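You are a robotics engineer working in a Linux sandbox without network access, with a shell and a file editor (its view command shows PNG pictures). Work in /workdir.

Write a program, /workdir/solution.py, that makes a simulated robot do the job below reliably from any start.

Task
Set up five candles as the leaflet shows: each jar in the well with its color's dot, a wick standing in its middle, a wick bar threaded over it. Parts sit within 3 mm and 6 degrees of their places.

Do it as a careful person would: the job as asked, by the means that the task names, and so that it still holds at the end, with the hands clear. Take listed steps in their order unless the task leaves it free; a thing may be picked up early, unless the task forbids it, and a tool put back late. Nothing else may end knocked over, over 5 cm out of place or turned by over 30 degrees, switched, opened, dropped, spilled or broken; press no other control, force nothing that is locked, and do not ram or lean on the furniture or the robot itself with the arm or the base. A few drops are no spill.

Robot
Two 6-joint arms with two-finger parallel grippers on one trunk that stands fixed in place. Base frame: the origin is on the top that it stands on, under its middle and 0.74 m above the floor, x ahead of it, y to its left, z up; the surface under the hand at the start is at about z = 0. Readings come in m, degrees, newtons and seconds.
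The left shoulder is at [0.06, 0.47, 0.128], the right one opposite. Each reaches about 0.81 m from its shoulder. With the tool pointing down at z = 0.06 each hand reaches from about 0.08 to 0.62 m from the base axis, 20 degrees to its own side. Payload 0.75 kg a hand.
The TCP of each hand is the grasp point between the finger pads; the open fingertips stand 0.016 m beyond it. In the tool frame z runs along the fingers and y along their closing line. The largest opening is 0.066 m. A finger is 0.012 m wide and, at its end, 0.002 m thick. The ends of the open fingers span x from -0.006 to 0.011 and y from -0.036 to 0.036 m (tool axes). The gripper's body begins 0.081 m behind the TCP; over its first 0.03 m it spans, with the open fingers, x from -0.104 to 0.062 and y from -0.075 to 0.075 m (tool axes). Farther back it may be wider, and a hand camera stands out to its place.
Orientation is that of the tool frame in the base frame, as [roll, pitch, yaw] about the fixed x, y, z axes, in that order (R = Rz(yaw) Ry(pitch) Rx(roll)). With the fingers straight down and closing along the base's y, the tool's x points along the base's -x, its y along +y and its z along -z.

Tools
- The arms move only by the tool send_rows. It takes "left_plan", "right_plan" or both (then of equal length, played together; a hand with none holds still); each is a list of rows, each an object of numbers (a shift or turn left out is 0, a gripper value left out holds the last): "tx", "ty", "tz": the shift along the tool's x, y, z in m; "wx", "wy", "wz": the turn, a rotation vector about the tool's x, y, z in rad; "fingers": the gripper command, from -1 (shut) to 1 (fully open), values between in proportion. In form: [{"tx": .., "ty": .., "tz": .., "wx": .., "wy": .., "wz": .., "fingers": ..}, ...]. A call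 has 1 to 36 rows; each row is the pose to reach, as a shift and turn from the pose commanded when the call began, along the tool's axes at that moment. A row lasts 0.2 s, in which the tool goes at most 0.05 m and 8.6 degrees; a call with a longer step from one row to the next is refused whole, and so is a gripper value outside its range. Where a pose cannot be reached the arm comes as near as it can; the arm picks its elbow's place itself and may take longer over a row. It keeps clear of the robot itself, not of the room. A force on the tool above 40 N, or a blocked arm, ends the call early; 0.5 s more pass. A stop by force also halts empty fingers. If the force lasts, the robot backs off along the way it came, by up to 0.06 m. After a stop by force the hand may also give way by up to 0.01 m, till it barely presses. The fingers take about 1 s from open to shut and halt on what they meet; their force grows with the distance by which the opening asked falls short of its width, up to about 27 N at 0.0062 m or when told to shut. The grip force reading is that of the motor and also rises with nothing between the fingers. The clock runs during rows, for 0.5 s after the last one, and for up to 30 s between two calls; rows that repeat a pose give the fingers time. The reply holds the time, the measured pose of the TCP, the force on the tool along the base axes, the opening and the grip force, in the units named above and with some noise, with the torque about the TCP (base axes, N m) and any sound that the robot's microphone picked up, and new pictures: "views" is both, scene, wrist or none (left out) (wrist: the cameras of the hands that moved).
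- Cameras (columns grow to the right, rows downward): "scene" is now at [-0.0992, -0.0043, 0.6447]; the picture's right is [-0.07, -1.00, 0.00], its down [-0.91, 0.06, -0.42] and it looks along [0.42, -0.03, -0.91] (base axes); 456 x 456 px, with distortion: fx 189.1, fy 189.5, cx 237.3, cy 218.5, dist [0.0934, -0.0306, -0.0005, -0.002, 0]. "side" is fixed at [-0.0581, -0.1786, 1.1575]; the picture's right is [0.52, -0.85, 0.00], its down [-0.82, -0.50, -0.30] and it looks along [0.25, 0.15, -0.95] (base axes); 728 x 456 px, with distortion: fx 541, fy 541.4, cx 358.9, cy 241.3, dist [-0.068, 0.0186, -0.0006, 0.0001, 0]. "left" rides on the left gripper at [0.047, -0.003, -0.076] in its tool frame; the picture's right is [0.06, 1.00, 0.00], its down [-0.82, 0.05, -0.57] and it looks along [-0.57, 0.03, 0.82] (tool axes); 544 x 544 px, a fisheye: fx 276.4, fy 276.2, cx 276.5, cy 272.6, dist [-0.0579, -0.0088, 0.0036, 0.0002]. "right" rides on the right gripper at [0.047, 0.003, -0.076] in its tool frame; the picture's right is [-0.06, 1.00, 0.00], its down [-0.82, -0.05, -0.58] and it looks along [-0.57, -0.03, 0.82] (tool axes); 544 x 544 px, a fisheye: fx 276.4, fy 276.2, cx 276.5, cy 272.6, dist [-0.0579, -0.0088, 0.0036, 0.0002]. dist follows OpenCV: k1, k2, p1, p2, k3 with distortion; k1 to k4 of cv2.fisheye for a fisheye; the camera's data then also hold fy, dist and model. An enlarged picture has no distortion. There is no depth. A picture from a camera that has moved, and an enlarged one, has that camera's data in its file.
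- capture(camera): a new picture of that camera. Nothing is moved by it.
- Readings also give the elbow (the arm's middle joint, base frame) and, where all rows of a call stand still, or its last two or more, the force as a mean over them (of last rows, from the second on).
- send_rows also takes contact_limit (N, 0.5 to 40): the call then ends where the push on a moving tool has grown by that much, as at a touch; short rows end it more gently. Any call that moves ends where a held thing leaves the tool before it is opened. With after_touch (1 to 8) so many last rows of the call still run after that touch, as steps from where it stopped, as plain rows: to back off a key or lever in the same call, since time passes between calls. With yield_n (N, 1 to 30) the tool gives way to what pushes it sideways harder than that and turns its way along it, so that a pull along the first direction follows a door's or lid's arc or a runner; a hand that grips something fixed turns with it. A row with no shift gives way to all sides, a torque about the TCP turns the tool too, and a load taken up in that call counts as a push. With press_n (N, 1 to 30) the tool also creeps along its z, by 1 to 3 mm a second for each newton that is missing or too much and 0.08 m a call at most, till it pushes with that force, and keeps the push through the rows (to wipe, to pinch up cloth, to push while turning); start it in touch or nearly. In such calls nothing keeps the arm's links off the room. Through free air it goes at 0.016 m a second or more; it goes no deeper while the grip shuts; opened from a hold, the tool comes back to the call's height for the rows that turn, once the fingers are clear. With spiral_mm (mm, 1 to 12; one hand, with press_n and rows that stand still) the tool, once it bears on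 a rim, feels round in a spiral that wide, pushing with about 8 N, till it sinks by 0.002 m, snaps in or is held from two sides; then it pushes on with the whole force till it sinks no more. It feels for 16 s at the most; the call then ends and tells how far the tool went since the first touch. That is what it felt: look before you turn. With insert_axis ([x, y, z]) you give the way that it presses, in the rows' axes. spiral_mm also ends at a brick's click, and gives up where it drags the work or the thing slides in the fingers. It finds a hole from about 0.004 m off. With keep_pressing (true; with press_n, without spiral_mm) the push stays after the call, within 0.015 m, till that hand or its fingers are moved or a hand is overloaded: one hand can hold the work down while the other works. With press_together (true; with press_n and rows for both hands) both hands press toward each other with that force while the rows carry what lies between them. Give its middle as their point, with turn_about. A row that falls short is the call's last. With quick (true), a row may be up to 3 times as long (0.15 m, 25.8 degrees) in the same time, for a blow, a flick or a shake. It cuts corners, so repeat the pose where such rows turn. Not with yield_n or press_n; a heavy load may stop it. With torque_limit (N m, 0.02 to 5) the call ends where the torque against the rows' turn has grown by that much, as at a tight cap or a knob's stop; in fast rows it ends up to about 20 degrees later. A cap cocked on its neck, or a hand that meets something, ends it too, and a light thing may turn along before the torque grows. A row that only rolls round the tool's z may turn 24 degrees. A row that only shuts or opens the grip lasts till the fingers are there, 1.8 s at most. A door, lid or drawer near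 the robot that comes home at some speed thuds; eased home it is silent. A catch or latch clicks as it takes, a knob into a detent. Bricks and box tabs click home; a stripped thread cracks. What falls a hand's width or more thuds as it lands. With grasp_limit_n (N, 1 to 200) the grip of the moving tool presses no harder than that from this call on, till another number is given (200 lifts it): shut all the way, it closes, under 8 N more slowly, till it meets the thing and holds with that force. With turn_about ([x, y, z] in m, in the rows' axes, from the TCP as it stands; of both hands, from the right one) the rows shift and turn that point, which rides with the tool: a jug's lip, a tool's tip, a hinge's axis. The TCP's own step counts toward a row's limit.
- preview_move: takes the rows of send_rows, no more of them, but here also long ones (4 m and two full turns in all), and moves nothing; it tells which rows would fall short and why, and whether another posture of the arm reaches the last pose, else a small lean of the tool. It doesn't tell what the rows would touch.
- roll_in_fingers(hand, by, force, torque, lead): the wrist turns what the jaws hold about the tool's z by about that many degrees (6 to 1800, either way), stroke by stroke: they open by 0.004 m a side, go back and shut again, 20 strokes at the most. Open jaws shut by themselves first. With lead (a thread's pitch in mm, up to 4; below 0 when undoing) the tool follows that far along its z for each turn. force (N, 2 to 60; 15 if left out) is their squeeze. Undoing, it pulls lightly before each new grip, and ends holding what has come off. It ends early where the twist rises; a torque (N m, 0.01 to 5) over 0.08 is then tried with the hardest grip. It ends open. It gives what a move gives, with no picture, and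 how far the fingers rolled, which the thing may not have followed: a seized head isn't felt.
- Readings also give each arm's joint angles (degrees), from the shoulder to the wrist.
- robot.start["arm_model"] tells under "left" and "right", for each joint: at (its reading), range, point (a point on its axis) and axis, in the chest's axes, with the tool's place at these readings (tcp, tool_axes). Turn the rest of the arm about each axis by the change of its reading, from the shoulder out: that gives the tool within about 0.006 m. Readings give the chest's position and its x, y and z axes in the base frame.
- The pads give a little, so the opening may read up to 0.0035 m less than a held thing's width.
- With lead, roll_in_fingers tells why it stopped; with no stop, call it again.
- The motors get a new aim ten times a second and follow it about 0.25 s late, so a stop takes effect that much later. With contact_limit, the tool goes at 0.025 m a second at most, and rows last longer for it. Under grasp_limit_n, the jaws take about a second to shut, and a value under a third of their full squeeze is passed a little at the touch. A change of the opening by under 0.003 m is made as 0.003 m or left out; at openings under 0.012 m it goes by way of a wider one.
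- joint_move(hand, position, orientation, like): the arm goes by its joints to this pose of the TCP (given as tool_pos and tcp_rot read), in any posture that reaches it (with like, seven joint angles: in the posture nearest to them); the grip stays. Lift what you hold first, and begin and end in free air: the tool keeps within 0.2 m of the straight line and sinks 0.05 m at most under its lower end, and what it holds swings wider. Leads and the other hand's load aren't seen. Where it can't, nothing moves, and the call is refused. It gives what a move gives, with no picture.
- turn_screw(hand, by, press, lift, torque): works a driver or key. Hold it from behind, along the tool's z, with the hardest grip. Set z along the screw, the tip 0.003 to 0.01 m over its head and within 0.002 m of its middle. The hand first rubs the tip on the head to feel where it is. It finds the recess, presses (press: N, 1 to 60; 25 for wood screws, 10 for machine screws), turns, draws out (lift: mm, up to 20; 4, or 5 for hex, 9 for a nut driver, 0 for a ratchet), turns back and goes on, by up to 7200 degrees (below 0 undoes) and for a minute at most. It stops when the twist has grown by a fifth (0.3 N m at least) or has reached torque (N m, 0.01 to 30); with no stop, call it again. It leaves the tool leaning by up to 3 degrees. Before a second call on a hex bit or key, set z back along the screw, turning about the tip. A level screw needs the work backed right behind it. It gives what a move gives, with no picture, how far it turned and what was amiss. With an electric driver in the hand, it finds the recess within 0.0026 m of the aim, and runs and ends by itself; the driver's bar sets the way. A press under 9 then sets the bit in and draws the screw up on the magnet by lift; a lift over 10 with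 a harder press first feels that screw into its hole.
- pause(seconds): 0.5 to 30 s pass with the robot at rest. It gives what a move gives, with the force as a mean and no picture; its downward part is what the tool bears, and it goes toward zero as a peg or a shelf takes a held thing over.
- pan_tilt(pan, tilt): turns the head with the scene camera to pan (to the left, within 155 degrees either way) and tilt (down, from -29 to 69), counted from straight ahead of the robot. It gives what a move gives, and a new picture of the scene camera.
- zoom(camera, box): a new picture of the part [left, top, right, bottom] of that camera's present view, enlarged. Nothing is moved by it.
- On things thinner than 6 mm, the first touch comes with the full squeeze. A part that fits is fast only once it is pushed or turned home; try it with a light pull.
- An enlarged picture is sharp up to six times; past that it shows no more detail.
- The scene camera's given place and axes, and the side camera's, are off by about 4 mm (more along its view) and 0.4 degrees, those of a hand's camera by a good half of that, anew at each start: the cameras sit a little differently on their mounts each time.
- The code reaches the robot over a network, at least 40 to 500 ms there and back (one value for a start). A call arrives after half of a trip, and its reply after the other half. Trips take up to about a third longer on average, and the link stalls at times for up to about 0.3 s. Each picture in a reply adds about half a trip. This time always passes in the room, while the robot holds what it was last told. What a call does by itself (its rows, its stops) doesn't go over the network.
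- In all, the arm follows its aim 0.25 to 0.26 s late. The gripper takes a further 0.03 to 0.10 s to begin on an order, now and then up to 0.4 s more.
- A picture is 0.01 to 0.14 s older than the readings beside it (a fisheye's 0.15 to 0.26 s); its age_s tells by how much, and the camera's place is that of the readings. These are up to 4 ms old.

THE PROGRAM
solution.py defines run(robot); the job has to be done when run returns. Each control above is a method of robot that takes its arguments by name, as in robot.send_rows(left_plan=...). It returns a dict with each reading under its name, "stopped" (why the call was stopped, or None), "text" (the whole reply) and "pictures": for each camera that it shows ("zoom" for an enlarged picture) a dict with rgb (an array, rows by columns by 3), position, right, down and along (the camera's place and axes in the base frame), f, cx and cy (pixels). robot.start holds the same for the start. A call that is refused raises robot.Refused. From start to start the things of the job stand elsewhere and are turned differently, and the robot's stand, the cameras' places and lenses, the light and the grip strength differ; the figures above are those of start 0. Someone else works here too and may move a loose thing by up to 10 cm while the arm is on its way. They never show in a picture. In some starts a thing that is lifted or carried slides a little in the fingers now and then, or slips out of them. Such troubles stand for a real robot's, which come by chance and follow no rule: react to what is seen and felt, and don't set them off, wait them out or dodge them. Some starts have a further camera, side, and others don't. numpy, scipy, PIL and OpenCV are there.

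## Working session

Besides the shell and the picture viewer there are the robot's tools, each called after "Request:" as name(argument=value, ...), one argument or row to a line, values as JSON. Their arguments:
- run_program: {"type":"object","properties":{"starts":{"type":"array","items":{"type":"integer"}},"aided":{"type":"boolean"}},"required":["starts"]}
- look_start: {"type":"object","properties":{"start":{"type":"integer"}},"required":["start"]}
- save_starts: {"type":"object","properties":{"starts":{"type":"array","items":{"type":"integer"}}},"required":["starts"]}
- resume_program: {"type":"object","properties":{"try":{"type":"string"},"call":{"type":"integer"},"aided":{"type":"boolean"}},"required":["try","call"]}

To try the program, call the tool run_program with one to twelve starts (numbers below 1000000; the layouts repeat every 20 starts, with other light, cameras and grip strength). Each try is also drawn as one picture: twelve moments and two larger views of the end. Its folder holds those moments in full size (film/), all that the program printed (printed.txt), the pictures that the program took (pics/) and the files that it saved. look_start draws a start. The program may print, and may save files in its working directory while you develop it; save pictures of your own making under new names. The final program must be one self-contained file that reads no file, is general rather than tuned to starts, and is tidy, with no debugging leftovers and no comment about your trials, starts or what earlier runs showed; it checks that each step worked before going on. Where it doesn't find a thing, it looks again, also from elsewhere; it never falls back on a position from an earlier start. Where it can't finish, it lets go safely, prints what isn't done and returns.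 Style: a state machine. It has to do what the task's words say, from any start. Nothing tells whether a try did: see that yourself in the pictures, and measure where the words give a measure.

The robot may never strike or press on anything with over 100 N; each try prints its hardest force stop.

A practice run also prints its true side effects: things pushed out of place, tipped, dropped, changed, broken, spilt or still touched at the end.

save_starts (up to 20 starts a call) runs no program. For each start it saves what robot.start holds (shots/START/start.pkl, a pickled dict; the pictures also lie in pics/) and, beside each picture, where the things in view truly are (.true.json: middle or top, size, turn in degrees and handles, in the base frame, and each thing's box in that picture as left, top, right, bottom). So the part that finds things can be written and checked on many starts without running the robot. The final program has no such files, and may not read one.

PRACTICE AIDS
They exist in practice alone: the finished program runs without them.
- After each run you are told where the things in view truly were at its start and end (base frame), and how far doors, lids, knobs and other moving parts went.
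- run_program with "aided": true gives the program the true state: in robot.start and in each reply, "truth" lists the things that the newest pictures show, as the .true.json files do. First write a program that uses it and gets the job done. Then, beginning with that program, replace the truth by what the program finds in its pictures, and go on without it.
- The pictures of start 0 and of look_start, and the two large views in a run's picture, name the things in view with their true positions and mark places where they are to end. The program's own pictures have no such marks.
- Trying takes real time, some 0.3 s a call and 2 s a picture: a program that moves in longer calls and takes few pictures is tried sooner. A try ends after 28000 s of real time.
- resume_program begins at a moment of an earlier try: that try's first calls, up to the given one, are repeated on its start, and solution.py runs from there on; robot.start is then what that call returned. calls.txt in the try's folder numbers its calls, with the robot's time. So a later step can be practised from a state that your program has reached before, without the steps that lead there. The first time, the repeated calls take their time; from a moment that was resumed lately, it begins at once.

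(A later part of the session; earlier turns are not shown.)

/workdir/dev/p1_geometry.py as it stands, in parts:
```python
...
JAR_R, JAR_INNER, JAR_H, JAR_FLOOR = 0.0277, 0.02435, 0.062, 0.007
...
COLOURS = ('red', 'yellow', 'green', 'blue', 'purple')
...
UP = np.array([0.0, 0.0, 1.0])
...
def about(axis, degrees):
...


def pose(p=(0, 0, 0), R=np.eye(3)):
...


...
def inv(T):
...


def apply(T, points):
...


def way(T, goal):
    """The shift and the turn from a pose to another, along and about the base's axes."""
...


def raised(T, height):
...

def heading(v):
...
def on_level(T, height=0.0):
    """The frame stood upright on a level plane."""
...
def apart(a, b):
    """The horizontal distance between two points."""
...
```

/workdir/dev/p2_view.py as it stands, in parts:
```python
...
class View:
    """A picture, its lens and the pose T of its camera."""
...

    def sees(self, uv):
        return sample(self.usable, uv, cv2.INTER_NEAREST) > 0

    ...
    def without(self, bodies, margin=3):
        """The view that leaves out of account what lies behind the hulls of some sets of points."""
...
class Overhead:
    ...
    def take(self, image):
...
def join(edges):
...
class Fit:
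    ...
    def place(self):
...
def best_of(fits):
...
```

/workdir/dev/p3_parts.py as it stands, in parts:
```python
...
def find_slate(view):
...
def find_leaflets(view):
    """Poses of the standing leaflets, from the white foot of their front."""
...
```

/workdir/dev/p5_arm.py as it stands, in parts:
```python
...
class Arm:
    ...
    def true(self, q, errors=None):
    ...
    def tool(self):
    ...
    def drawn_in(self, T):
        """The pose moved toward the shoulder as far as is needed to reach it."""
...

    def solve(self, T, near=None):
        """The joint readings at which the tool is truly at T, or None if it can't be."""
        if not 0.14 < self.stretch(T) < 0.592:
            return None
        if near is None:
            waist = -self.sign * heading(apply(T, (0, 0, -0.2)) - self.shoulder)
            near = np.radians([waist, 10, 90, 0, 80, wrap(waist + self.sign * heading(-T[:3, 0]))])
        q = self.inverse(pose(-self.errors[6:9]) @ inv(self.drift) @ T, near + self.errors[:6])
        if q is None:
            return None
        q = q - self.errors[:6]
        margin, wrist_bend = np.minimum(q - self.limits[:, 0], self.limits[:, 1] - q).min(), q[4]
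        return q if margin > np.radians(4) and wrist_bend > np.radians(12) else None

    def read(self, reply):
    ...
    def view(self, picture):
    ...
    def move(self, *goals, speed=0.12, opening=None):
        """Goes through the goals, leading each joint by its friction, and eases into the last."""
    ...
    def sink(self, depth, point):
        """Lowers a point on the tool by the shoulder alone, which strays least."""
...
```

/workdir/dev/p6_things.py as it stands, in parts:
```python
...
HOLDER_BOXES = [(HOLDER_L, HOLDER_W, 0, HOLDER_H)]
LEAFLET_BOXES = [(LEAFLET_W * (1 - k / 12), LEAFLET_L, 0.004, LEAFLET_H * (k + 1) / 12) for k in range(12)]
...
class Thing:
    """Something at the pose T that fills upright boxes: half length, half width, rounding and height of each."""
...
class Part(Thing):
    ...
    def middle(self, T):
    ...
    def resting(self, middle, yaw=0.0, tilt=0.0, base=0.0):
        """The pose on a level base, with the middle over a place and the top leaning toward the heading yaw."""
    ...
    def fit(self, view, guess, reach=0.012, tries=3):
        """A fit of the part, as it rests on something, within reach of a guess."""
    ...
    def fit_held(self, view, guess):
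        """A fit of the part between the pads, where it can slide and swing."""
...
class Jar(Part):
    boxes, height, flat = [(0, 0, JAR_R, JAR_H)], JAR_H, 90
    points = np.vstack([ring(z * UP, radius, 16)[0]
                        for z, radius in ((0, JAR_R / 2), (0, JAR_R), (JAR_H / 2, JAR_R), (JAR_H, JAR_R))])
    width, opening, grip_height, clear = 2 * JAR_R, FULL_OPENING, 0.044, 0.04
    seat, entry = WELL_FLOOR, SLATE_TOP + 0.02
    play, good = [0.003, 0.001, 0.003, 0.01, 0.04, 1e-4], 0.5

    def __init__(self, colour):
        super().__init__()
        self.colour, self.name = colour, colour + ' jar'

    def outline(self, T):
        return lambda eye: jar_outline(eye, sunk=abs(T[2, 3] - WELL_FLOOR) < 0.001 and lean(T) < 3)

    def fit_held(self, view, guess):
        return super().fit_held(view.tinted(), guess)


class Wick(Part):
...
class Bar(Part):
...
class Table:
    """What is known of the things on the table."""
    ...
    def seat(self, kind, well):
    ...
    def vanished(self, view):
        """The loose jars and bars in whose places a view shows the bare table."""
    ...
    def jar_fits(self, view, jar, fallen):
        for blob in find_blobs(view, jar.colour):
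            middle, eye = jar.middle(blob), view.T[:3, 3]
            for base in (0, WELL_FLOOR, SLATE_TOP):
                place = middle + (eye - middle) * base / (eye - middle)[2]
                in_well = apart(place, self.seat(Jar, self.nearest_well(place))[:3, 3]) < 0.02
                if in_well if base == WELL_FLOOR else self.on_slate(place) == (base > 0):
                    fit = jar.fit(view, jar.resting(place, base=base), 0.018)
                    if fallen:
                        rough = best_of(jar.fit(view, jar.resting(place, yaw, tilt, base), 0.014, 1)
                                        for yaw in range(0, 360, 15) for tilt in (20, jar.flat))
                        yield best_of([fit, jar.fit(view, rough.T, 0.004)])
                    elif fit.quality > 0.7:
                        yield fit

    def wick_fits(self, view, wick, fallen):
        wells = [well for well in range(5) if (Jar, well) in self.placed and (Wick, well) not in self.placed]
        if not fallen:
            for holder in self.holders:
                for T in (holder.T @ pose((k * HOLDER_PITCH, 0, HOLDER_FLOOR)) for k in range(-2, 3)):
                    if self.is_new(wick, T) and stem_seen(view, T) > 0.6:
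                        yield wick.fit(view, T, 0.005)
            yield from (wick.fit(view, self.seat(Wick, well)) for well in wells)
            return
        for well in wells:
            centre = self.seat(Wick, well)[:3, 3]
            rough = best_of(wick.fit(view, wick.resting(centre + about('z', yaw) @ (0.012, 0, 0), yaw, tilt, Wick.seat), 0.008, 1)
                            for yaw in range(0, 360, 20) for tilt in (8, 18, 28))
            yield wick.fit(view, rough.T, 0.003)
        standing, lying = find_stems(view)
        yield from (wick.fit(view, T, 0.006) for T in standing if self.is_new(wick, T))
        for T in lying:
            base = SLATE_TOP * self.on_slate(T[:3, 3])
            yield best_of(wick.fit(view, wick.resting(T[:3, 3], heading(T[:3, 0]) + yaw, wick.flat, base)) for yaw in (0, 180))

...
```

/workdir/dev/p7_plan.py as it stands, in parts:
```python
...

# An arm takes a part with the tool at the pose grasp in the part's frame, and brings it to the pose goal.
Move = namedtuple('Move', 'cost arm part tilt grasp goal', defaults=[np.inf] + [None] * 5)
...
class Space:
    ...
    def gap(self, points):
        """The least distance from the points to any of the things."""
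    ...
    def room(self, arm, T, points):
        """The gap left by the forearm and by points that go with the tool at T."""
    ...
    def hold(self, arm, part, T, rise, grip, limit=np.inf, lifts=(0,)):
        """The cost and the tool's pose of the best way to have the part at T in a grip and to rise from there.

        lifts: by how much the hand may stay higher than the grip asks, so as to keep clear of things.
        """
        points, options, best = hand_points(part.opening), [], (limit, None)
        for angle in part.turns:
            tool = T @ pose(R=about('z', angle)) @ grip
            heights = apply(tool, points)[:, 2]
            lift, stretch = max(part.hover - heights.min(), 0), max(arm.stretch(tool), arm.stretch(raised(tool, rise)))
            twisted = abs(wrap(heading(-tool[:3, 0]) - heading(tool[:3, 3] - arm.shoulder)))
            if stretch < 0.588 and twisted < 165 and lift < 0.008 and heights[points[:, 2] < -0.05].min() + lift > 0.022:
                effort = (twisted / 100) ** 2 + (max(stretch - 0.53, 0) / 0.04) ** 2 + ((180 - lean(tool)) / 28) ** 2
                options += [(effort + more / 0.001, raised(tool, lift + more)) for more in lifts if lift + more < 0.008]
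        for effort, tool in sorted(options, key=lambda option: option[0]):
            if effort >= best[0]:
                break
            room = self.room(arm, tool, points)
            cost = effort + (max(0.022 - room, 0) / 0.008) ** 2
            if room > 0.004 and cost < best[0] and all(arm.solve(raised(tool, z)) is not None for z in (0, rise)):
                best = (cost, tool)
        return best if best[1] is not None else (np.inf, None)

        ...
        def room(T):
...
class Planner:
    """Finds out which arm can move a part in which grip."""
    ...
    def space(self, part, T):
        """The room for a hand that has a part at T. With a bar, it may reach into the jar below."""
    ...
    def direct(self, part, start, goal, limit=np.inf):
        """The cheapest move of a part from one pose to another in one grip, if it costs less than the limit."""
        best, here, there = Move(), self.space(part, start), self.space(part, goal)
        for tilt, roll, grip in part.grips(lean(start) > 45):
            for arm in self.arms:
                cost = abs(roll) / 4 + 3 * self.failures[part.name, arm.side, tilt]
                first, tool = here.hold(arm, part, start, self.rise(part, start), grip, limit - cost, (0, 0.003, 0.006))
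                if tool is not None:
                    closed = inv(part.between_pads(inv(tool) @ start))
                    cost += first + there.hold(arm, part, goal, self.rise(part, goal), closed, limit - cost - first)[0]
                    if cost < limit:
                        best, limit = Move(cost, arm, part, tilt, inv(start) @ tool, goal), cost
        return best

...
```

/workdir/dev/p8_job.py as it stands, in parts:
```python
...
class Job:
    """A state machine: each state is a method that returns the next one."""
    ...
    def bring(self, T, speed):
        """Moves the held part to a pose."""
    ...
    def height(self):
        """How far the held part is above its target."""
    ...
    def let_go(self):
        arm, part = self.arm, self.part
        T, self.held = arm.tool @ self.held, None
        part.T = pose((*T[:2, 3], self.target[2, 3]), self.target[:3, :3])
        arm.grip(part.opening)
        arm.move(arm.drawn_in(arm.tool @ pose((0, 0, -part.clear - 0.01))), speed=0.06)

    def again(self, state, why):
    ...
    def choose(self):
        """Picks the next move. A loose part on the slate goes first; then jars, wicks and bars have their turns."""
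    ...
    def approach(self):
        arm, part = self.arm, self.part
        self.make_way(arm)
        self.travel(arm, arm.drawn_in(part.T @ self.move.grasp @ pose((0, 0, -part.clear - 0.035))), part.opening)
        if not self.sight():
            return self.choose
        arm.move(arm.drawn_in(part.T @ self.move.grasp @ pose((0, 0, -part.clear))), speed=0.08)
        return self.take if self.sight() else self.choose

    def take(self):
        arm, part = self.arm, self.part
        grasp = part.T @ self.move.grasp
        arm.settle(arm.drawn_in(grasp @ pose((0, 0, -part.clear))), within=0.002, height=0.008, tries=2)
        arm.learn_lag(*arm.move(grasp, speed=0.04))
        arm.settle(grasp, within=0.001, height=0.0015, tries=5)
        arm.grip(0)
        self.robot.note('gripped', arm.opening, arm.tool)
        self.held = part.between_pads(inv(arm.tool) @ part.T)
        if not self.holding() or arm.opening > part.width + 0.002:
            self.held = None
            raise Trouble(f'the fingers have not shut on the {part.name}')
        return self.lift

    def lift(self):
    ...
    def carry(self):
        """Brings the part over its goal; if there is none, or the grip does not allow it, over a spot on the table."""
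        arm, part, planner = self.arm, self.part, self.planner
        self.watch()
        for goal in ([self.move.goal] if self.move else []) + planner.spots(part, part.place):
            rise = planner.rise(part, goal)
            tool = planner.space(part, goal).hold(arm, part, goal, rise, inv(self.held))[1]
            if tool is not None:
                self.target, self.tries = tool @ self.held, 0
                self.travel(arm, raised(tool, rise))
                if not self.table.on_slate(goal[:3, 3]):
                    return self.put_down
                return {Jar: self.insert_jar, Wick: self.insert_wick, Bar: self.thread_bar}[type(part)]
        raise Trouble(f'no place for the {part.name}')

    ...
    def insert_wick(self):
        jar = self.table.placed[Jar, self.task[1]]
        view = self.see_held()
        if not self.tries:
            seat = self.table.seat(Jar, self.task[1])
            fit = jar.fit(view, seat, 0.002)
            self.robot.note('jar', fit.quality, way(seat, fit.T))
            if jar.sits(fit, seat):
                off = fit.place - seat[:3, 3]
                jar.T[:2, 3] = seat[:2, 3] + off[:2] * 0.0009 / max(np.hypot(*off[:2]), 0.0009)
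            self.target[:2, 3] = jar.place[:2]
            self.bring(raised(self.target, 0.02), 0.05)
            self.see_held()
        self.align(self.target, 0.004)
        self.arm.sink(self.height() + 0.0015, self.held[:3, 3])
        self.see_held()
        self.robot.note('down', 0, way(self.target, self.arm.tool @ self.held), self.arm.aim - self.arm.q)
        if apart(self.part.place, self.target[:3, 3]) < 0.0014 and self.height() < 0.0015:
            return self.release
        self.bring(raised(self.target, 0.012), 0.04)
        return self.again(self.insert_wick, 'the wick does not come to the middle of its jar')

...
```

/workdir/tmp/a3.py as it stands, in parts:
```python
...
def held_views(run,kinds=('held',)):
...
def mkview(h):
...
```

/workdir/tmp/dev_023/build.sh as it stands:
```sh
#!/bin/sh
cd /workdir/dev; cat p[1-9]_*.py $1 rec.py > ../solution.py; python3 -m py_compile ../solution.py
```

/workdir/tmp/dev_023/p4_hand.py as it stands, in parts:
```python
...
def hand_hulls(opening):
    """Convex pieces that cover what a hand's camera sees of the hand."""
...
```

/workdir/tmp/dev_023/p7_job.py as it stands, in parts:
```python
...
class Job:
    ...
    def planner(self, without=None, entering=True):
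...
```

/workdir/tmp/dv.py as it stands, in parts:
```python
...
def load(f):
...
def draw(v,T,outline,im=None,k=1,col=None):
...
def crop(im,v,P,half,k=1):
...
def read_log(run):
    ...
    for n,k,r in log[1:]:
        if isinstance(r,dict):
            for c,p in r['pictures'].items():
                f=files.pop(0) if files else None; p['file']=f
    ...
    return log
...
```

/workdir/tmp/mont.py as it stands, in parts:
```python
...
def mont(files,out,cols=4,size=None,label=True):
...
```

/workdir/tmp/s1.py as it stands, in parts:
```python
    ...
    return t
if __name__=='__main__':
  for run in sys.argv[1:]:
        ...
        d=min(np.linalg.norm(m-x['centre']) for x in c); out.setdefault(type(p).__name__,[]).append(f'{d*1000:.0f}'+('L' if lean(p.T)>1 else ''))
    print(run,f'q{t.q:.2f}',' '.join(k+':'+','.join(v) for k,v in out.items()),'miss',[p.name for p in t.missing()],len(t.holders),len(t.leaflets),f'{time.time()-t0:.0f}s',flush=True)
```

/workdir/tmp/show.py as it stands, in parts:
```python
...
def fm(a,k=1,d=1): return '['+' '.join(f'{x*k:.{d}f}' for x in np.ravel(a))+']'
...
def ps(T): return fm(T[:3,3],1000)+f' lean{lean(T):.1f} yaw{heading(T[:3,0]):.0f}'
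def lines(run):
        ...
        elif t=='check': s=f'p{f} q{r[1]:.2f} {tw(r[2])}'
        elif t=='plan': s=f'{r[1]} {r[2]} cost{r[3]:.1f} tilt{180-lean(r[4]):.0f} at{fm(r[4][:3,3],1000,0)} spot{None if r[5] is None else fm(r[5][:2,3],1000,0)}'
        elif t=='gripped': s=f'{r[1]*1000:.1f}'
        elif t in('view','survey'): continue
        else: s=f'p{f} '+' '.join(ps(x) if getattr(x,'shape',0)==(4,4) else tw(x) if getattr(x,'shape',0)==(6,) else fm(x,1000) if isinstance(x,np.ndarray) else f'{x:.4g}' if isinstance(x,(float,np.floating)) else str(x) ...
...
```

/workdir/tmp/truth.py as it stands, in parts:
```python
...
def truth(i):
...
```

View /workdir/tmp/a.png

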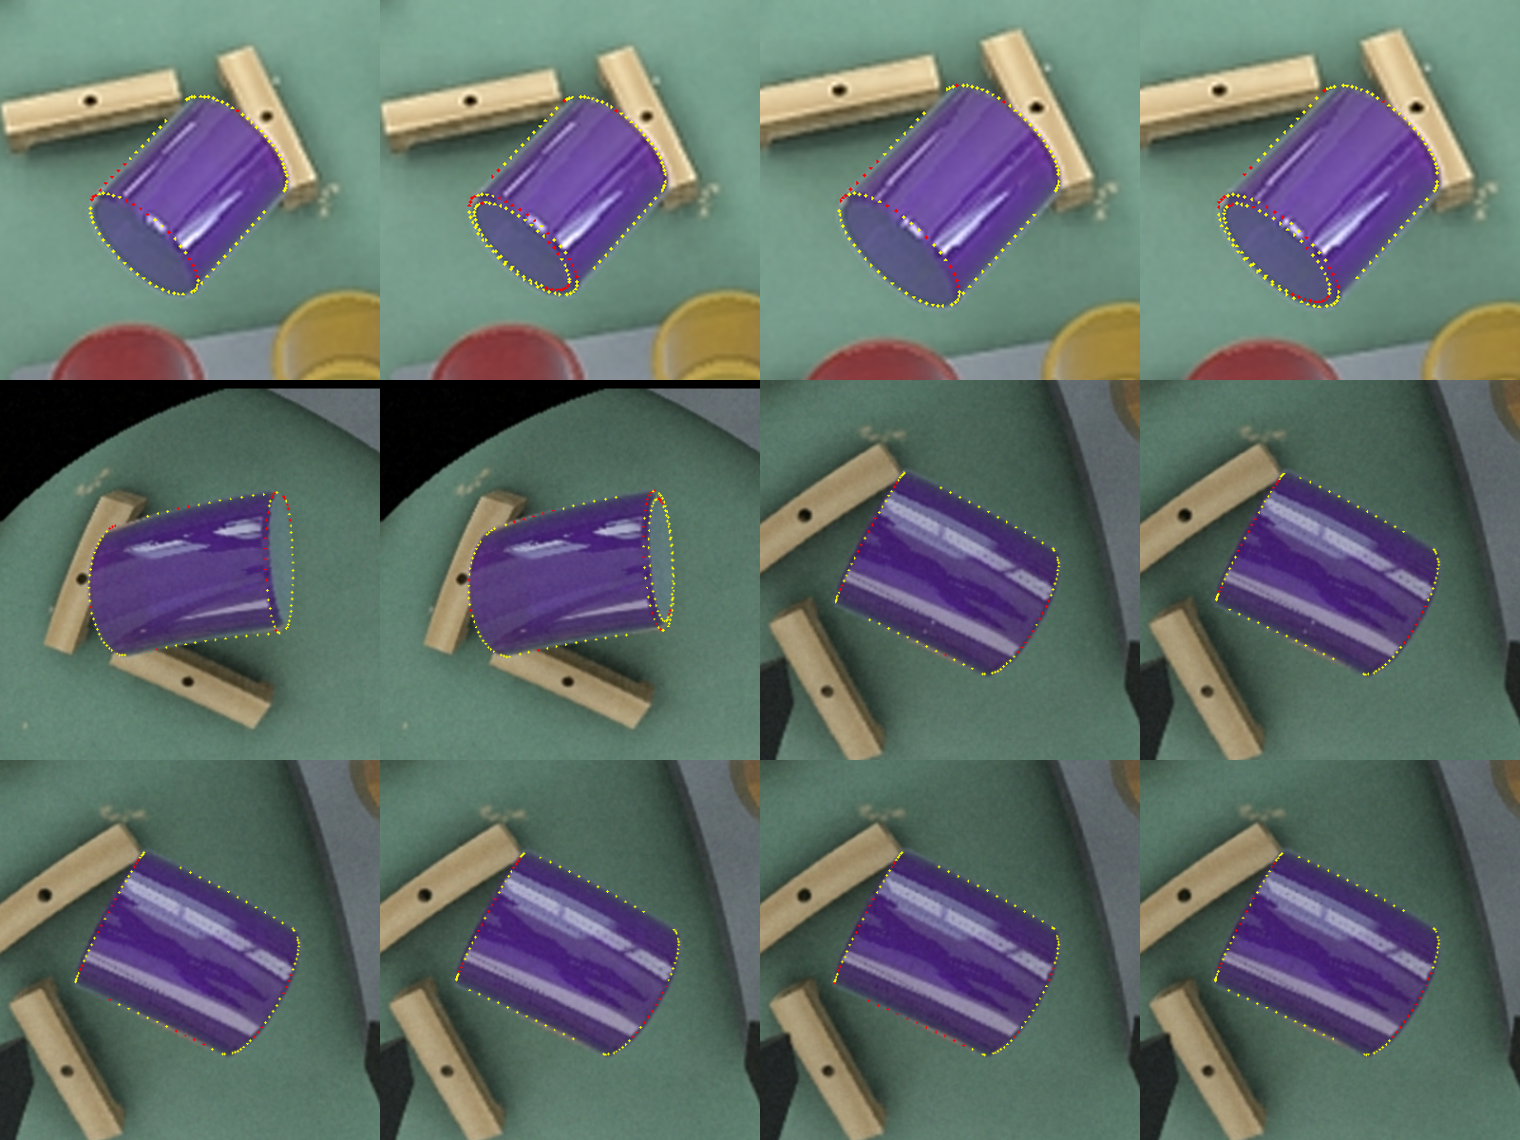

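```bash
cd /workdir/tmp && cat > plan.py <<'E'
"""Offline dry run of the planner on the true layouts."""
from dv import *
class Fake:
    class Refused(Exception): pass
    def __init__(s,i): s.start=pickle.load(open(f'/workdir/shots/{i}/start.pkl','rb'))
    def note(s,*a): pass
    def capture(s,camera): return s.start
def setup(i):
    j=Job(Fake(i)); T=truth(i)
    sc=View(j.robot.start['pictures']['scene'])
    f=find_slate(sc)[0]; t=j.table=Table(j.arms,on_level(f.T),list(COLOURS)); j.planner=Planner(t,j.arms,j.failures)
    t.vanished(sc); t.bare[:]=True
    ws=sorted([x['centre'] for x in T if 'waxed' in x['name']],key=lambda c:c[1])
    for x in T:
        c=np.array(x['centre'])*(1,1,0)
        if 'jar' in x['name']: p=Jar(x['name'].split()[0]); p.T=pose(c); t.loose.append(p)
        if 'bar' in x['name']: t.loose.append(Bar(pose(c,about('z',x['yaw']))))
        if 'waxed' in x['name']: t.loose.append(Wick(pose(c+(0,0,.006))))
    t.holders=[Thing(pose(np.mean(ws,0)*(1,1,0),about('z',heading(np.subtract(ws[-1],ws[0])))),HOLDER_BOXES)]
    L=[x for x in T if 'leafl' in x['name']]
    t.leaflets=[Thing(pose(np.array(L[0]['centre'])*(1,1,0),about('z',L[0]['yaw']+90)),LEAFLET_BOXES)] if L else [Thing(x,LEAFLET_BOXES) for x in find_leaflets(sc) if x[1,3]<-.3]
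    for a in j.arms:
        a.q=a.aim=a.solve(a.parking)
        def send(aims,opening=None,a=a):
            a.q=a.aim=aims[-1]; a.rows=getattr(a,'rows',0)+len(aims); a.top=max(a.true(q)[2,3] for q in aims)
            if opening is not None: a.opening=max(opening,j.part.width) 
        a.send=send; a.lag=lambda q:np.zeros((2,6))
    j.watch=lambda:None; j.sight=lambda:True; j.searched=True; j.survey=j.choose
    def see_held(): j.part.T=j.arm.tool@j.held
    j.see_held=see_held
    return j
def play(j,most=40,until=None):
    out=[]
    try:
      for n in range(most):
        j.searched=True; t0=time.time(); st=j.choose()
        if st.__name__=='review': break
        if st.__name__=='choose': out.append('NOWAY'+j.task[0].__name__); continue
        a,p,m=j.arm,j.part,j.move; G=p.T@m.grasp; roll=np.degrees(np.arcsin(G[2,1])); dt=time.time()-t0
        j.approach(); j.take(); j.lift(); st=j.carry(); top=a.top
        if st.__name__=='thread_bar':
            high=raised(j.target,Bar.entry-Bar.seat); T=min((high@pose((0.03,y,0))@inv(j.held) for y in (-.022,.022)),key=a.stretch); a.move(a.drawn_in(T)); j.bring(high,.05)
        j.bring(j.target,.05); j.let_go(); relay=st.__name__=='put_down'
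        out.append(f"{p.name[0]}{a.side[0].upper()}{m.tilt}{f'r{roll:.0f}' if abs(roll)>3 else ''}{('_' if p.lying else '*') if relay else ''}/{top*100:.0f}"+(f'({dt:.0f}s)' if dt>5 else ''))
        if not relay: j.table.loose.remove(p); j.table.placed[j.task]=p
        if until and until(): break
    except Trouble as e:
        import traceback; out.append('FAIL '+str(e)+' '+str([f.name for f in traceback.extract_tb(e.__traceback__)][1:]))
    return ' '.join(out)
if __name__=='__main__':
  for i in map(int,sys.argv[1:]):
    j=setup(i); t0=time.time(); s=play(j)
    print(i,s,f'{time.time()-t0:.0f}s',flush=True)
E
(python3 plan.py 0 1 2 3 4 5 6 7 8 9 > p1.txt 2>&1 &  python3 plan.py 10 11 12 13 14 15 16 17 18 19 > p2.txt 2>&1; wait); cat p1.txt p2.txt
```

```text
0 rR20/9 yR10/9 gL0/15 bL20/15 pL10*/9 pR10/17 wL20/19 wR10/19 wR0/19 wR0/19 wR0/19 bL0/16 bL10/16 bR0/16 bL10*/4 bR10/16 bL0r-11*/4 bR10/16 28s
1 rR20/9 yR0/9 gL20/15 bL0*/9 bR0/9 pL0*/9 pR0/9 wR20/21 wR0/19 wR0/19 wR0/19 wR0/19 bL0/16 bR0/16 bR10/16 bR0/16 bR35/16 25s
2 rR10/17 yR0/9 gL20/15 bL0*/15 bR0/9 pR30/15 wR20/19 wR0/19 wR0/19 wR0/19 wR0/19 bL0/16 bR10/16 bR20/16 bR28/16 bL10*/6 bR0/16 31s
3 rR20/15 yR0/9 gL10/15 bL20/15 pL0*/9 pR0/15 wL30/19 wR10/21 wR0/19 wR0/19 wR0/19 bL10/16 bL0/16 bR0/16 bL0*/4 bR10/16 bR10r11/16 31s
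4 rR0/9 yR0/9 gR20/9 bR30/15 pL0*/9 pR10/15 wR0/19 wR0/19 wR0/19 wR0/19 wR0/19 bR10/16 bR0/16 bR10r11/16 bR10r-11/16 bL0*/4 bR10/16 28s
5 rR0/9 yR0/9 gL30/15 bR30/15 pL0*/9 pR0/15 wR10/19 wR0/19 wR0/19 wR0/19 wR0/19 bL0/16 bR0/16 bR0/16 bR0r11/16 bL28*/6 bR0/16 29s
6 rR10/9 yR0/9 gL20/15 bL0*/9 bR0/9 pL0*/9 pR0/9 wR20/19 wR0/19 wR0/19 wR0/19 wR0/19 bL0/16 bL10/16 bR10/16 bR0/16 bL0*/16 bR10/16 36s
7 rR10/9 yR0/9 gL20/15 bL0*/9 bR0/9 pL0*/9 pR0/9 wR20/19 wR0/19 wR0/19 wR0/19 wR0/19 bL20/16 bR0/16 bR0/16 bL10*/6 bR0/14 bR0r-11/16 33s
8 rR0/9 yR0/9 gL20/15 bR20/15 pL0*/9 pR0/15 wR20/21 wR0/19 wR0/19 wR0/19 wR0/19 bL0/16 bR0/16 bR10/16 bR20/16 bR35/16 28s
9 rR20/13 yR10/9 gL10/15 bL20/15 pL0*/9 pR0/15 wR30/21 wR10/19 wR0/19 wR0/19 wR0/19 bL0/16 bL0/16 bR10/16 bR0/16 bR28/16 29s
10 rR0/9 yR0/9 gR0/15 bR0/15 pL0*/9 pR0/15 wR0/19 wR0/19 wR0/19 wR0/19 wR0/19 bR0/16 bR0/16 bR20/16 bR20/16 bR10r-11/16 32s
11 rR0/9 yR0/9 gR20/15 bR20/15 pL0*/7 pR0/15 wR0/19 wR0/19 wR0/19 wR0/19 wR0/19 bR0/16 bR0/16 bR20/16 bR0r11/16 bL20*/4 bR0/16 29s
12 rR20/9 yR0/9 gL20/15 bL30/15 pL0*/9 pR0/9 wR20/21 wR0/19 wR0/19 wR0/19 wR0/19 bL0/16 bR0/16 bR20/16 bR35/16 bL20*/16 bR0/16 51s
13 rR30/9 yR0/9 gL20/15 bL0*/9 bR0/9 pL0*/7 pR0/9 wR20/21 wR0/19 wR0/19 wR0/19 wR0/19 bL0/16 bR0/16 bR10/16 bR35/16 bL0*/14 bR10/16 34s
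14 rR0/15 yR0/9 gR30/15 bR0/15 pL10*/9 pR10/15 wR10/19 wR0/19 wR0/19 wR0/19 wR0/19 bL0/16 bR0/16 bR0/16 bR20/16 bL0*/4 bR10/16 30s
15 rR10/15 yR0/9 gL20/15 bL0*/9 bR0/9 pL0*/7 pR0/9 wR20/21 wR0/19 wR0/19 wR0/19 wR0/19 bL0/16 bR0/16 bR10/16 bR28/16 bL0*/14 bR10/16 35s
16 rR0/9 yR0/9 gR30/15 bR30/15 pL0*/9 pR0/9 wR10/19 wR0/19 wR0/19 wR0/21 wR0/19 bL10/16 bR0/16 bR0/16 bR0/16 bR35/16 22s
17 rR0/9 yR0/9 gR30/15 bR0/9 pL0*/9 pR0/9 wR10/21 wR0/19 wR0/19 wR0/19 wR0/19 bL0/16 bR0/16 bR0/16 bR10/16 bR35/16 22s
18 rR10/9 yR0/9 gL10/17 bR20/15 pL10*/9 pR10/15 wR20/21 wR0/19 wR0/19 wR0/19 wR0/19 bL0/16 bR0/16 bR0/16 bR28/16 bL20*/12 bR0/16 45s
19 rR10/9 yR0/9 gL20/15 bL30/15 pL0*/9 pR0/15 wR20/21 wR0/19 wR0/19 wR0/19 wR0/19 bL0/16 bL10/16 bR0/16 bR0/16 bL10*/4 bR0/16 35s
```

```bash
cd /workdir/tmp && sed -i 's|cost = abs(roll) / 4 + 3|cost = 0.7 * abs(roll) + 3|' ../dev/p7_plan.py && cat > plan2.py <<'E'
from plan import *
kind=sys.argv[1]; rng=np.random.default_rng(int(sys.argv[2]))
for n in range(int(sys.argv[3])):
    i=rng.integers(20); j=setup(i); t=j.table
    jars=[p for p in t.loose if isinstance(p,Jar)]; k=rng.integers(5) if kind=='jar' else 5
    for p in jars:
        w=COLOURS.index(p.colour)
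        if w<k: t.loose.remove(p); p.T=t.seat(Jar,w); t.placed[Jar,w]=p
    p=next(p for p in jars if p.colour==COLOURS[k]) if kind=='jar' else next(p for p in t.loose if isinstance(p,Wick))
    if kind=='wick':
        for w,o in enumerate([o for o in t.loose if isinstance(o,Wick) and o is not p]): t.loose.remove(o); o.T=t.seat(Wick,w); t.placed[Wick,w]=o
    home=p.place.copy()
    while True:
        c=home+(t.seat(Jar,min(k,4))[:3,3]-home)*rng.random()+rng.normal(0,.05,3); yaw=rng.uniform(-180,180)
        T=p.resting(c,yaw,p.flat)
        if j.planner.space(p,T).gap(apply(T,p.points))>0.001: break
    p.T=T; t0=time.time(); s=play(j,5,lambda:p not in t.loose)
    print(i,f'({c[0]:.2f},{c[1]:.2f},{yaw:.0f})',s,f'{time.time()-t0:.0f}s',flush=True)
E
(timeout 550 python3 plan2.py jar 1 24 > p1.txt 2>&1 &  timeout 550 python3 plan2.py wick 2 14 > p2.txt 2>&1; wait); cat p1.txt p2.txt
```

```text
9 (0.12,0.19,90) FAIL no free way ['approach', 'travel', 'route'] 5s
1 (0.31,-0.40,15) yR55r30*/10 yR0/9 2s
18 (0.31,-0.52,-86) yR55*/7 yR10/9 2s
6 (0.30,0.38,-10) pL55*/7 pR0/13 3s
12 (0.23,-0.61,-79) FAIL out of reach ['let_go', 'move'] 2s
9 (0.11,-0.05,-140) yR-45r15*/7 yR10/9 2s
0 (0.26,-0.38,170) yR-45r-15*/7 yR10/9 2s
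17 (0.13,-0.16,-132) bR-45*/7 bR0/9 3s
18 (0.18,0.23,176) gL55r30*/9 gR20/9 2s
13 (0.42,0.09,1) bL55r-30*/9 bR30/15 3s
0 (0.38,-0.28,180) rR-90r15_/15 rR-45r-15*/7 rR20/9 6s
7 (0.42,-0.07,-76) yR-45r15*/11 yR0/9 3s
6 (0.48,0.19,-163) bL55r30*/9 bR0/9 4s
8 (0.24,-0.45,163) rR-90_/6 rR55*/11 rL0/11 9s
4 (0.31,0.11,-41) bL55r-15*/9 bR10/15 3s
2 (0.46,-0.43,138) rR55r-30*/13 rR10/9 4s
2 (0.21,-0.37,167) yR-45r-15*/9 yR0/9 2s
15 (0.29,0.19,42) bL-45r-15*/7 bL0*/9 bR0/9 2s
2 (0.42,-0.40,52) FAIL no free way ['approach', 'travel', 'route'] 3s
19 (0.26,0.28,-159) pL-45*/7 pL0*/9 pR0/15 5s
1 (0.31,0.16,27) bL55*/13 bR0/9 3s
6 (0.31,0.26,-134) pL-45*/7 pL0*/9 pR0/9 2s
14 (0.21,0.18,-1) pL55*/9 pR10/15 4s
3 (0.28,-0.34,14) rR110_/6 rR55*/11 rL0/9 6s
16 (0.32,-0.40,82) NOWAYWick NOWAYWick NOWAYWick bL10/16 bR0/16 7s
5 (0.31,-0.21,171) wR-110_/6 wL-55*/12 wR20/18 5s
15 (0.47,-0.20,-73) bR0*/16 NOWAYWick NOWAYWick NOWAYWick bL0/16 10s
11 (0.25,-0.46,-84) wR-55*/14 wR0/18 2s
4 (0.35,-0.23,170) wR110_/14 FAIL out of reach ['let_go', 'move'] 5s
5 (0.31,-0.20,-176) wR-110_/6 wL-55*/12 wR20/18 6s
0 (0.15,-0.21,-84) NOWAYWick NOWAYWick NOWAYWick bL0/16 bL10/16 11s
17 (0.33,-0.34,92) wR90_/12 wR70*/16 wR20/18 10s
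12 (0.40,-0.15,-71) wR-90_/16 wL70*/14 wR30/18 6s
7 (0.35,-0.23,75) wR70*/12 wR0/18 10s
3 (0.38,-0.22,52) NOWAYWick NOWAYWick NOWAYWick bL10/16 bL0/16 6s
6 (0.44,-0.20,-140) bR10*/16 NOWAYWick NOWAYWick NOWAYWick bL0/16 11s
1 (0.35,-0.22,93) NOWAYWick NOWAYWick NOWAYWick bL0/16 bR0/16 8s
11 (0.41,-0.28,125) NOWAYWick NOWAYWick NOWAYWick bR0/16 bR0/16 6s
```

```bash
cd /workdir/dev && python3 - <<'E'
s=open('p7_plan.py').read()
s=s.replace("""            if room > 0.004 and cost < best[0] and all(arm.solve(raised(tool, z)) is not None for z in (0, rise)):
                best = (cost, tool)
""","""            if room > 0.004 and cost < best[0]:
                back = arm.backed(tool, part.clear + STAND_OFF)
                if self.room(arm, back, points) > 0.01 and all(arm.solve(T) is not None for T in (tool, raised(tool, rise), back)):
                    best = (cost, tool)
""")
s=s.replace("""# An arm takes""","""STAND_OFF = 0.035

# An arm takes""")
open('p7_plan.py','w').write(s)
s=open('p5_arm.py').read()
s=s.replace('''    def solve(self''','''    def backed(self, T, distance):
        """The pose from which the fingers go straight to T, as far as it can be reached."""
        return self.drawn_in(T @ pose((0, 0, -distance)))

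    def solve(self''')
open('p5_arm.py','w').write(s)
s=open('p8_job.py').read()
s=s.replace("arm.drawn_in(arm.tool @ pose((0, 0, -part.clear - 0.01)))","arm.backed(arm.tool, part.clear + 0.01)")
s=s.replace("arm.drawn_in(part.T @ self.move.grasp @ pose((0, 0, -part.clear - 0.035)))","arm.backed(part.T @ self.move.grasp, part.clear + STAND_OFF)")
s=s.replace("arm.drawn_in(part.T @ self.move.grasp @ pose((0, 0, -part.clear)))","arm.backed(part.T @ self.move.grasp, part.clear)")
s=s.replace("arm.drawn_in(grasp @ pose((0, 0, -part.clear)))","arm.backed(grasp, part.clear)")
open('p8_job.py','w').write(s)
s=open('p6_things.py').read()
old=s[s.index("                    fit = jar.fit(view, jar.resting(place, base=base), 0.018)"):s.index("    def wick_fits")]
new='''                    fit = jar.fit(view, jar.resting(place, base=base), 0.018)
                    if fallen:
                        rough = best_of(jar.fit(view, jar.resting(place, yaw, tilt, base), 0.014, 1)
                                        for yaw in range(0, 360, 15) for tilt in (20, jar.flat))
                        other = jar.fit(view, rough.T, 0.004)
                        yield other if other.quality > fit.quality + 0.12 else fit
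                    elif fit.quality > 0.65:
                        yield fit

'''
s=s.replace(old,new).replace("0.04, 1e-4], 0.5","0.04, 1e-4], 0.58")
open('p6_things.py','w').write(s)
E
cd ../tmp; (timeout 550 python3 plan2.py jar 1 24 > p1.txt 2>&1 &  timeout 550 python3 plan.py 3 4 7 10 12 18 > p2.txt 2>&1; wait); grep -c . p1.txt; grep -E "FAIL|NOWAY" p1.txt; cat p2.txt; sh ../dev/build.sh
```

```text
24
3 rR20/15 yR0/9 gL10/15 bL20/15 pL0*/9 pR0/15 wL30/19 wR10/21 wR0/19 wR0/19 wR0/19 bL10/16 bL0/16 bR0/16 bL0*/4 bR10/16 bR10r11*/4 bR10/16 29s
4 rR0/9 yR0/9 gR20/9 bR30/15 pL0*/9 pR10/15 wR0/19 wR0/19 wR0/19 wR0/19 wR0/19 bR10/16 bR0/16 bR10/16 bL0*/6 bR10/16 bL0*/4 bR10/16 29s
7 rR10/9 yR0/9 gL20/15 bL0*/9 bR0/9 pL0*/9 pR0/9 wR20/19 wR0/19 wR0/19 wR0/19 wR0/19 bL20/16 bR0/16 bR0/16 bL10*/6 bR0/14 bR20/16 32s
10 rR0/9 yR0/9 gR0/15 bR0/15 pL0*/9 pR0/15 wR0/19 wR0/19 wR0/19 wR0/19 wR0/19 bR0/16 bR0/16 bR20/16 bR20/16 bL20*/4 bR0/16 30s
12 rR20/9 yR0/9 gL20/15 bL30/15 pL0*/9 pR0/9 wR20/21 wR0/19 wR0/19 wR0/19 wR0/19 bL0/16 bR0/16 bR20/16 bR35/16 bL20*/6 bR0/16 33s
18 rR10/9 yR0/9 gL10/17 bR20/15 pL10*/9 pR10/15 wR20/21 wR0/19 wR0/19 wR0/19 wR0/19 bL0/16 bR0/16 bR0/16 bR28/16 bL20*/12 bR0/16 47s
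```

```bash
cd /workdir/tmp && cat > s4.py <<'E'
from s1 import *
from a3 import held_views,mkview
from collections import defaultdict
Q=defaultdict(list); ims=[]
for run in [f'023_start{n}' for n in (21,22,24,26,27,29)]:
    for h in held_views(run,('held','check')):
        if h['name']!='wick' or not h['truth']: continue
        v=mkview(h); w=Wick(); hand=[apply(h['VT']@inv(h['mount']),hull) for hull in hand_hulls(h['opening'])]
        if h['note'][0]=='check': continue
        G=h['note'][2]; c=min((np.array(t['centre']) for t in h['truth'] if 'waxed' in t['name']),key=lambda c:np.linalg.norm(c-w.middle(G)),default=None)
        if c is None or np.linalg.norm(c-w.middle(G))>.015: continue
        st='low' if G[2,3]<.022 and h['state']=='insert_wick' else 'mid' if h['state']=='insert_wick' and G[2,3]<.05 else 'free'
        for name,vv in (('plain',v),('mask',v.without(hand,2))):
            f=w.fit_held(vv,G); Q[name,st].append(((w.middle(f.T)-c)[2]*1000,f.quality))
        if len(ims)<6 and st=='low' and h['call']%3==0: ims.append(crop(draw(v,f.T,wick_outline,k=4),v,w.middle(G)+.02*UP,400,4))
for k in sorted(Q): a=np.array(Q[k]); print(k,len(a),a.mean(0),a.std(0),a[:,1].min())
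mont(ims,'a.png',3,520)
E
python3 s4.py
```

```text
('mask', 'free') 60 [-0.7   0.98] [0.99 0.02] 0.9347826086956522
('mask', 'low') 77 [-0.71  0.94] [1.08 0.04] 0.8301886792452831
('mask', 'mid') 34 [-0.49  0.96] [0.96 0.04] 0.8679245283018868
('plain', 'free') 60 [-0.8   0.88] [1.14 0.03] 0.803030303030303
('plain', 'low') 77 [-0.85  0.84] [1.05 0.04] 0.7424242424242424
('plain', 'mid') 34 [-0.67  0.86] [1.11 0.04] 0.7727272727272727
```

View /workdir/tmp/a.png

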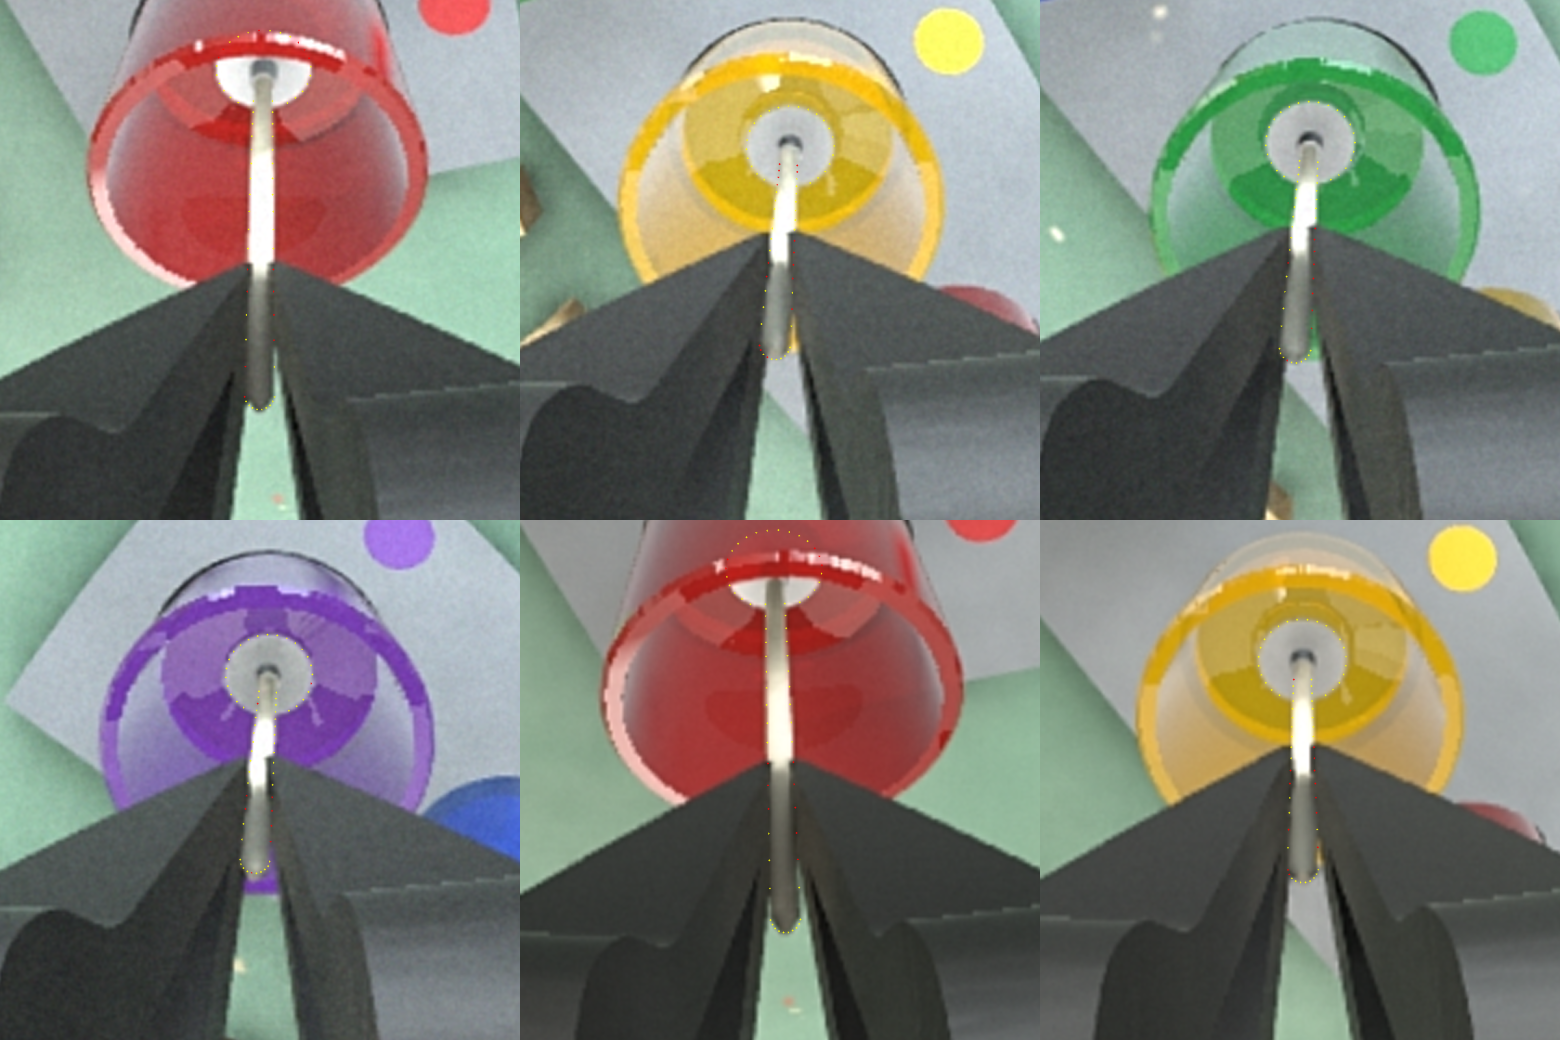

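```bash
cd /workdir/dev && python3 - <<'E'
s=open('p8_job.py').read()
old=s[s.index("        self.arm.sink(self.height() + 0.0015, self.held[:3, 3])"):s.index("        self.bring(raised(self.target, 0.012), 0.04)\n        return self.again(self.insert_wick")]
new='''        self.arm.sink(self.height() + 0.0025, self.held[:3, 3])
        foot = at_height(self.see_held(), self.part.place, Wick.seat)
        self.robot.note('down', 0, way(self.target, self.arm.tool @ self.held), self.arm.aim - self.arm.q)
        self.robot.note('foot', foot - jar.place)
        if apart(foot, jar.place) < 0.0015 and self.height() < 0.002:
            return self.release
        if self.height() < 0:
            self.target[:2, 3] = (jar.place + self.part.place - foot)[:2]
'''
s=s.replace(old,new)
s=s.replace("foot = at_height(self.see_held(), self.part.place, Wick.seat)","foot = self.see_held().at_height(self.part.place, Wick.seat)")
open('p8_job.py','w').write(s)
s=open('p2_view.py').read()
s=s.replace('''    def sees(self, uv):''','''    def at_height(self, point, z):
        """The point at the height z that the picture shows in the same place as the point given."""
        ray = point - self.T[:3, 3]
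        return point + ray * (z - point[2]) / ray[2]

    def sees(self, uv):''')
open('p2_view.py','w').write(s)
s=open('p6_things.py').read()
s=s.replace("""            middle, eye = jar.middle(blob), view.T[:3, 3]
""","").replace("place = middle + (eye - middle) * base / (eye - middle)[2]","place = view.at_height(jar.middle(blob), base + JAR_H / 2)")
open('p6_things.py','w').write(s)
s=open('../tmp/show.py').read()
s=s.replace("spot{None if r[5] is None else fm(r[5][:2,3],1000,0)}","goal{fm(r[5][:3,3],1000,0)}")
s=s.replace("elif t=='gripped'","elif t=='lose': s=f'p{f} {r[1]} {ps(r[2])} -> '+' '.join(n+ps(T) for n,T in r[3])+f' missing{r[4]}'\n        elif t=='gripped'")
s=s.replace("elif t in('view','survey'): continue","elif t in('view','survey','sent'): continue")
open('../tmp/show.py','w').write(s)
E
sh build.sh
```

```text
(no output)
```

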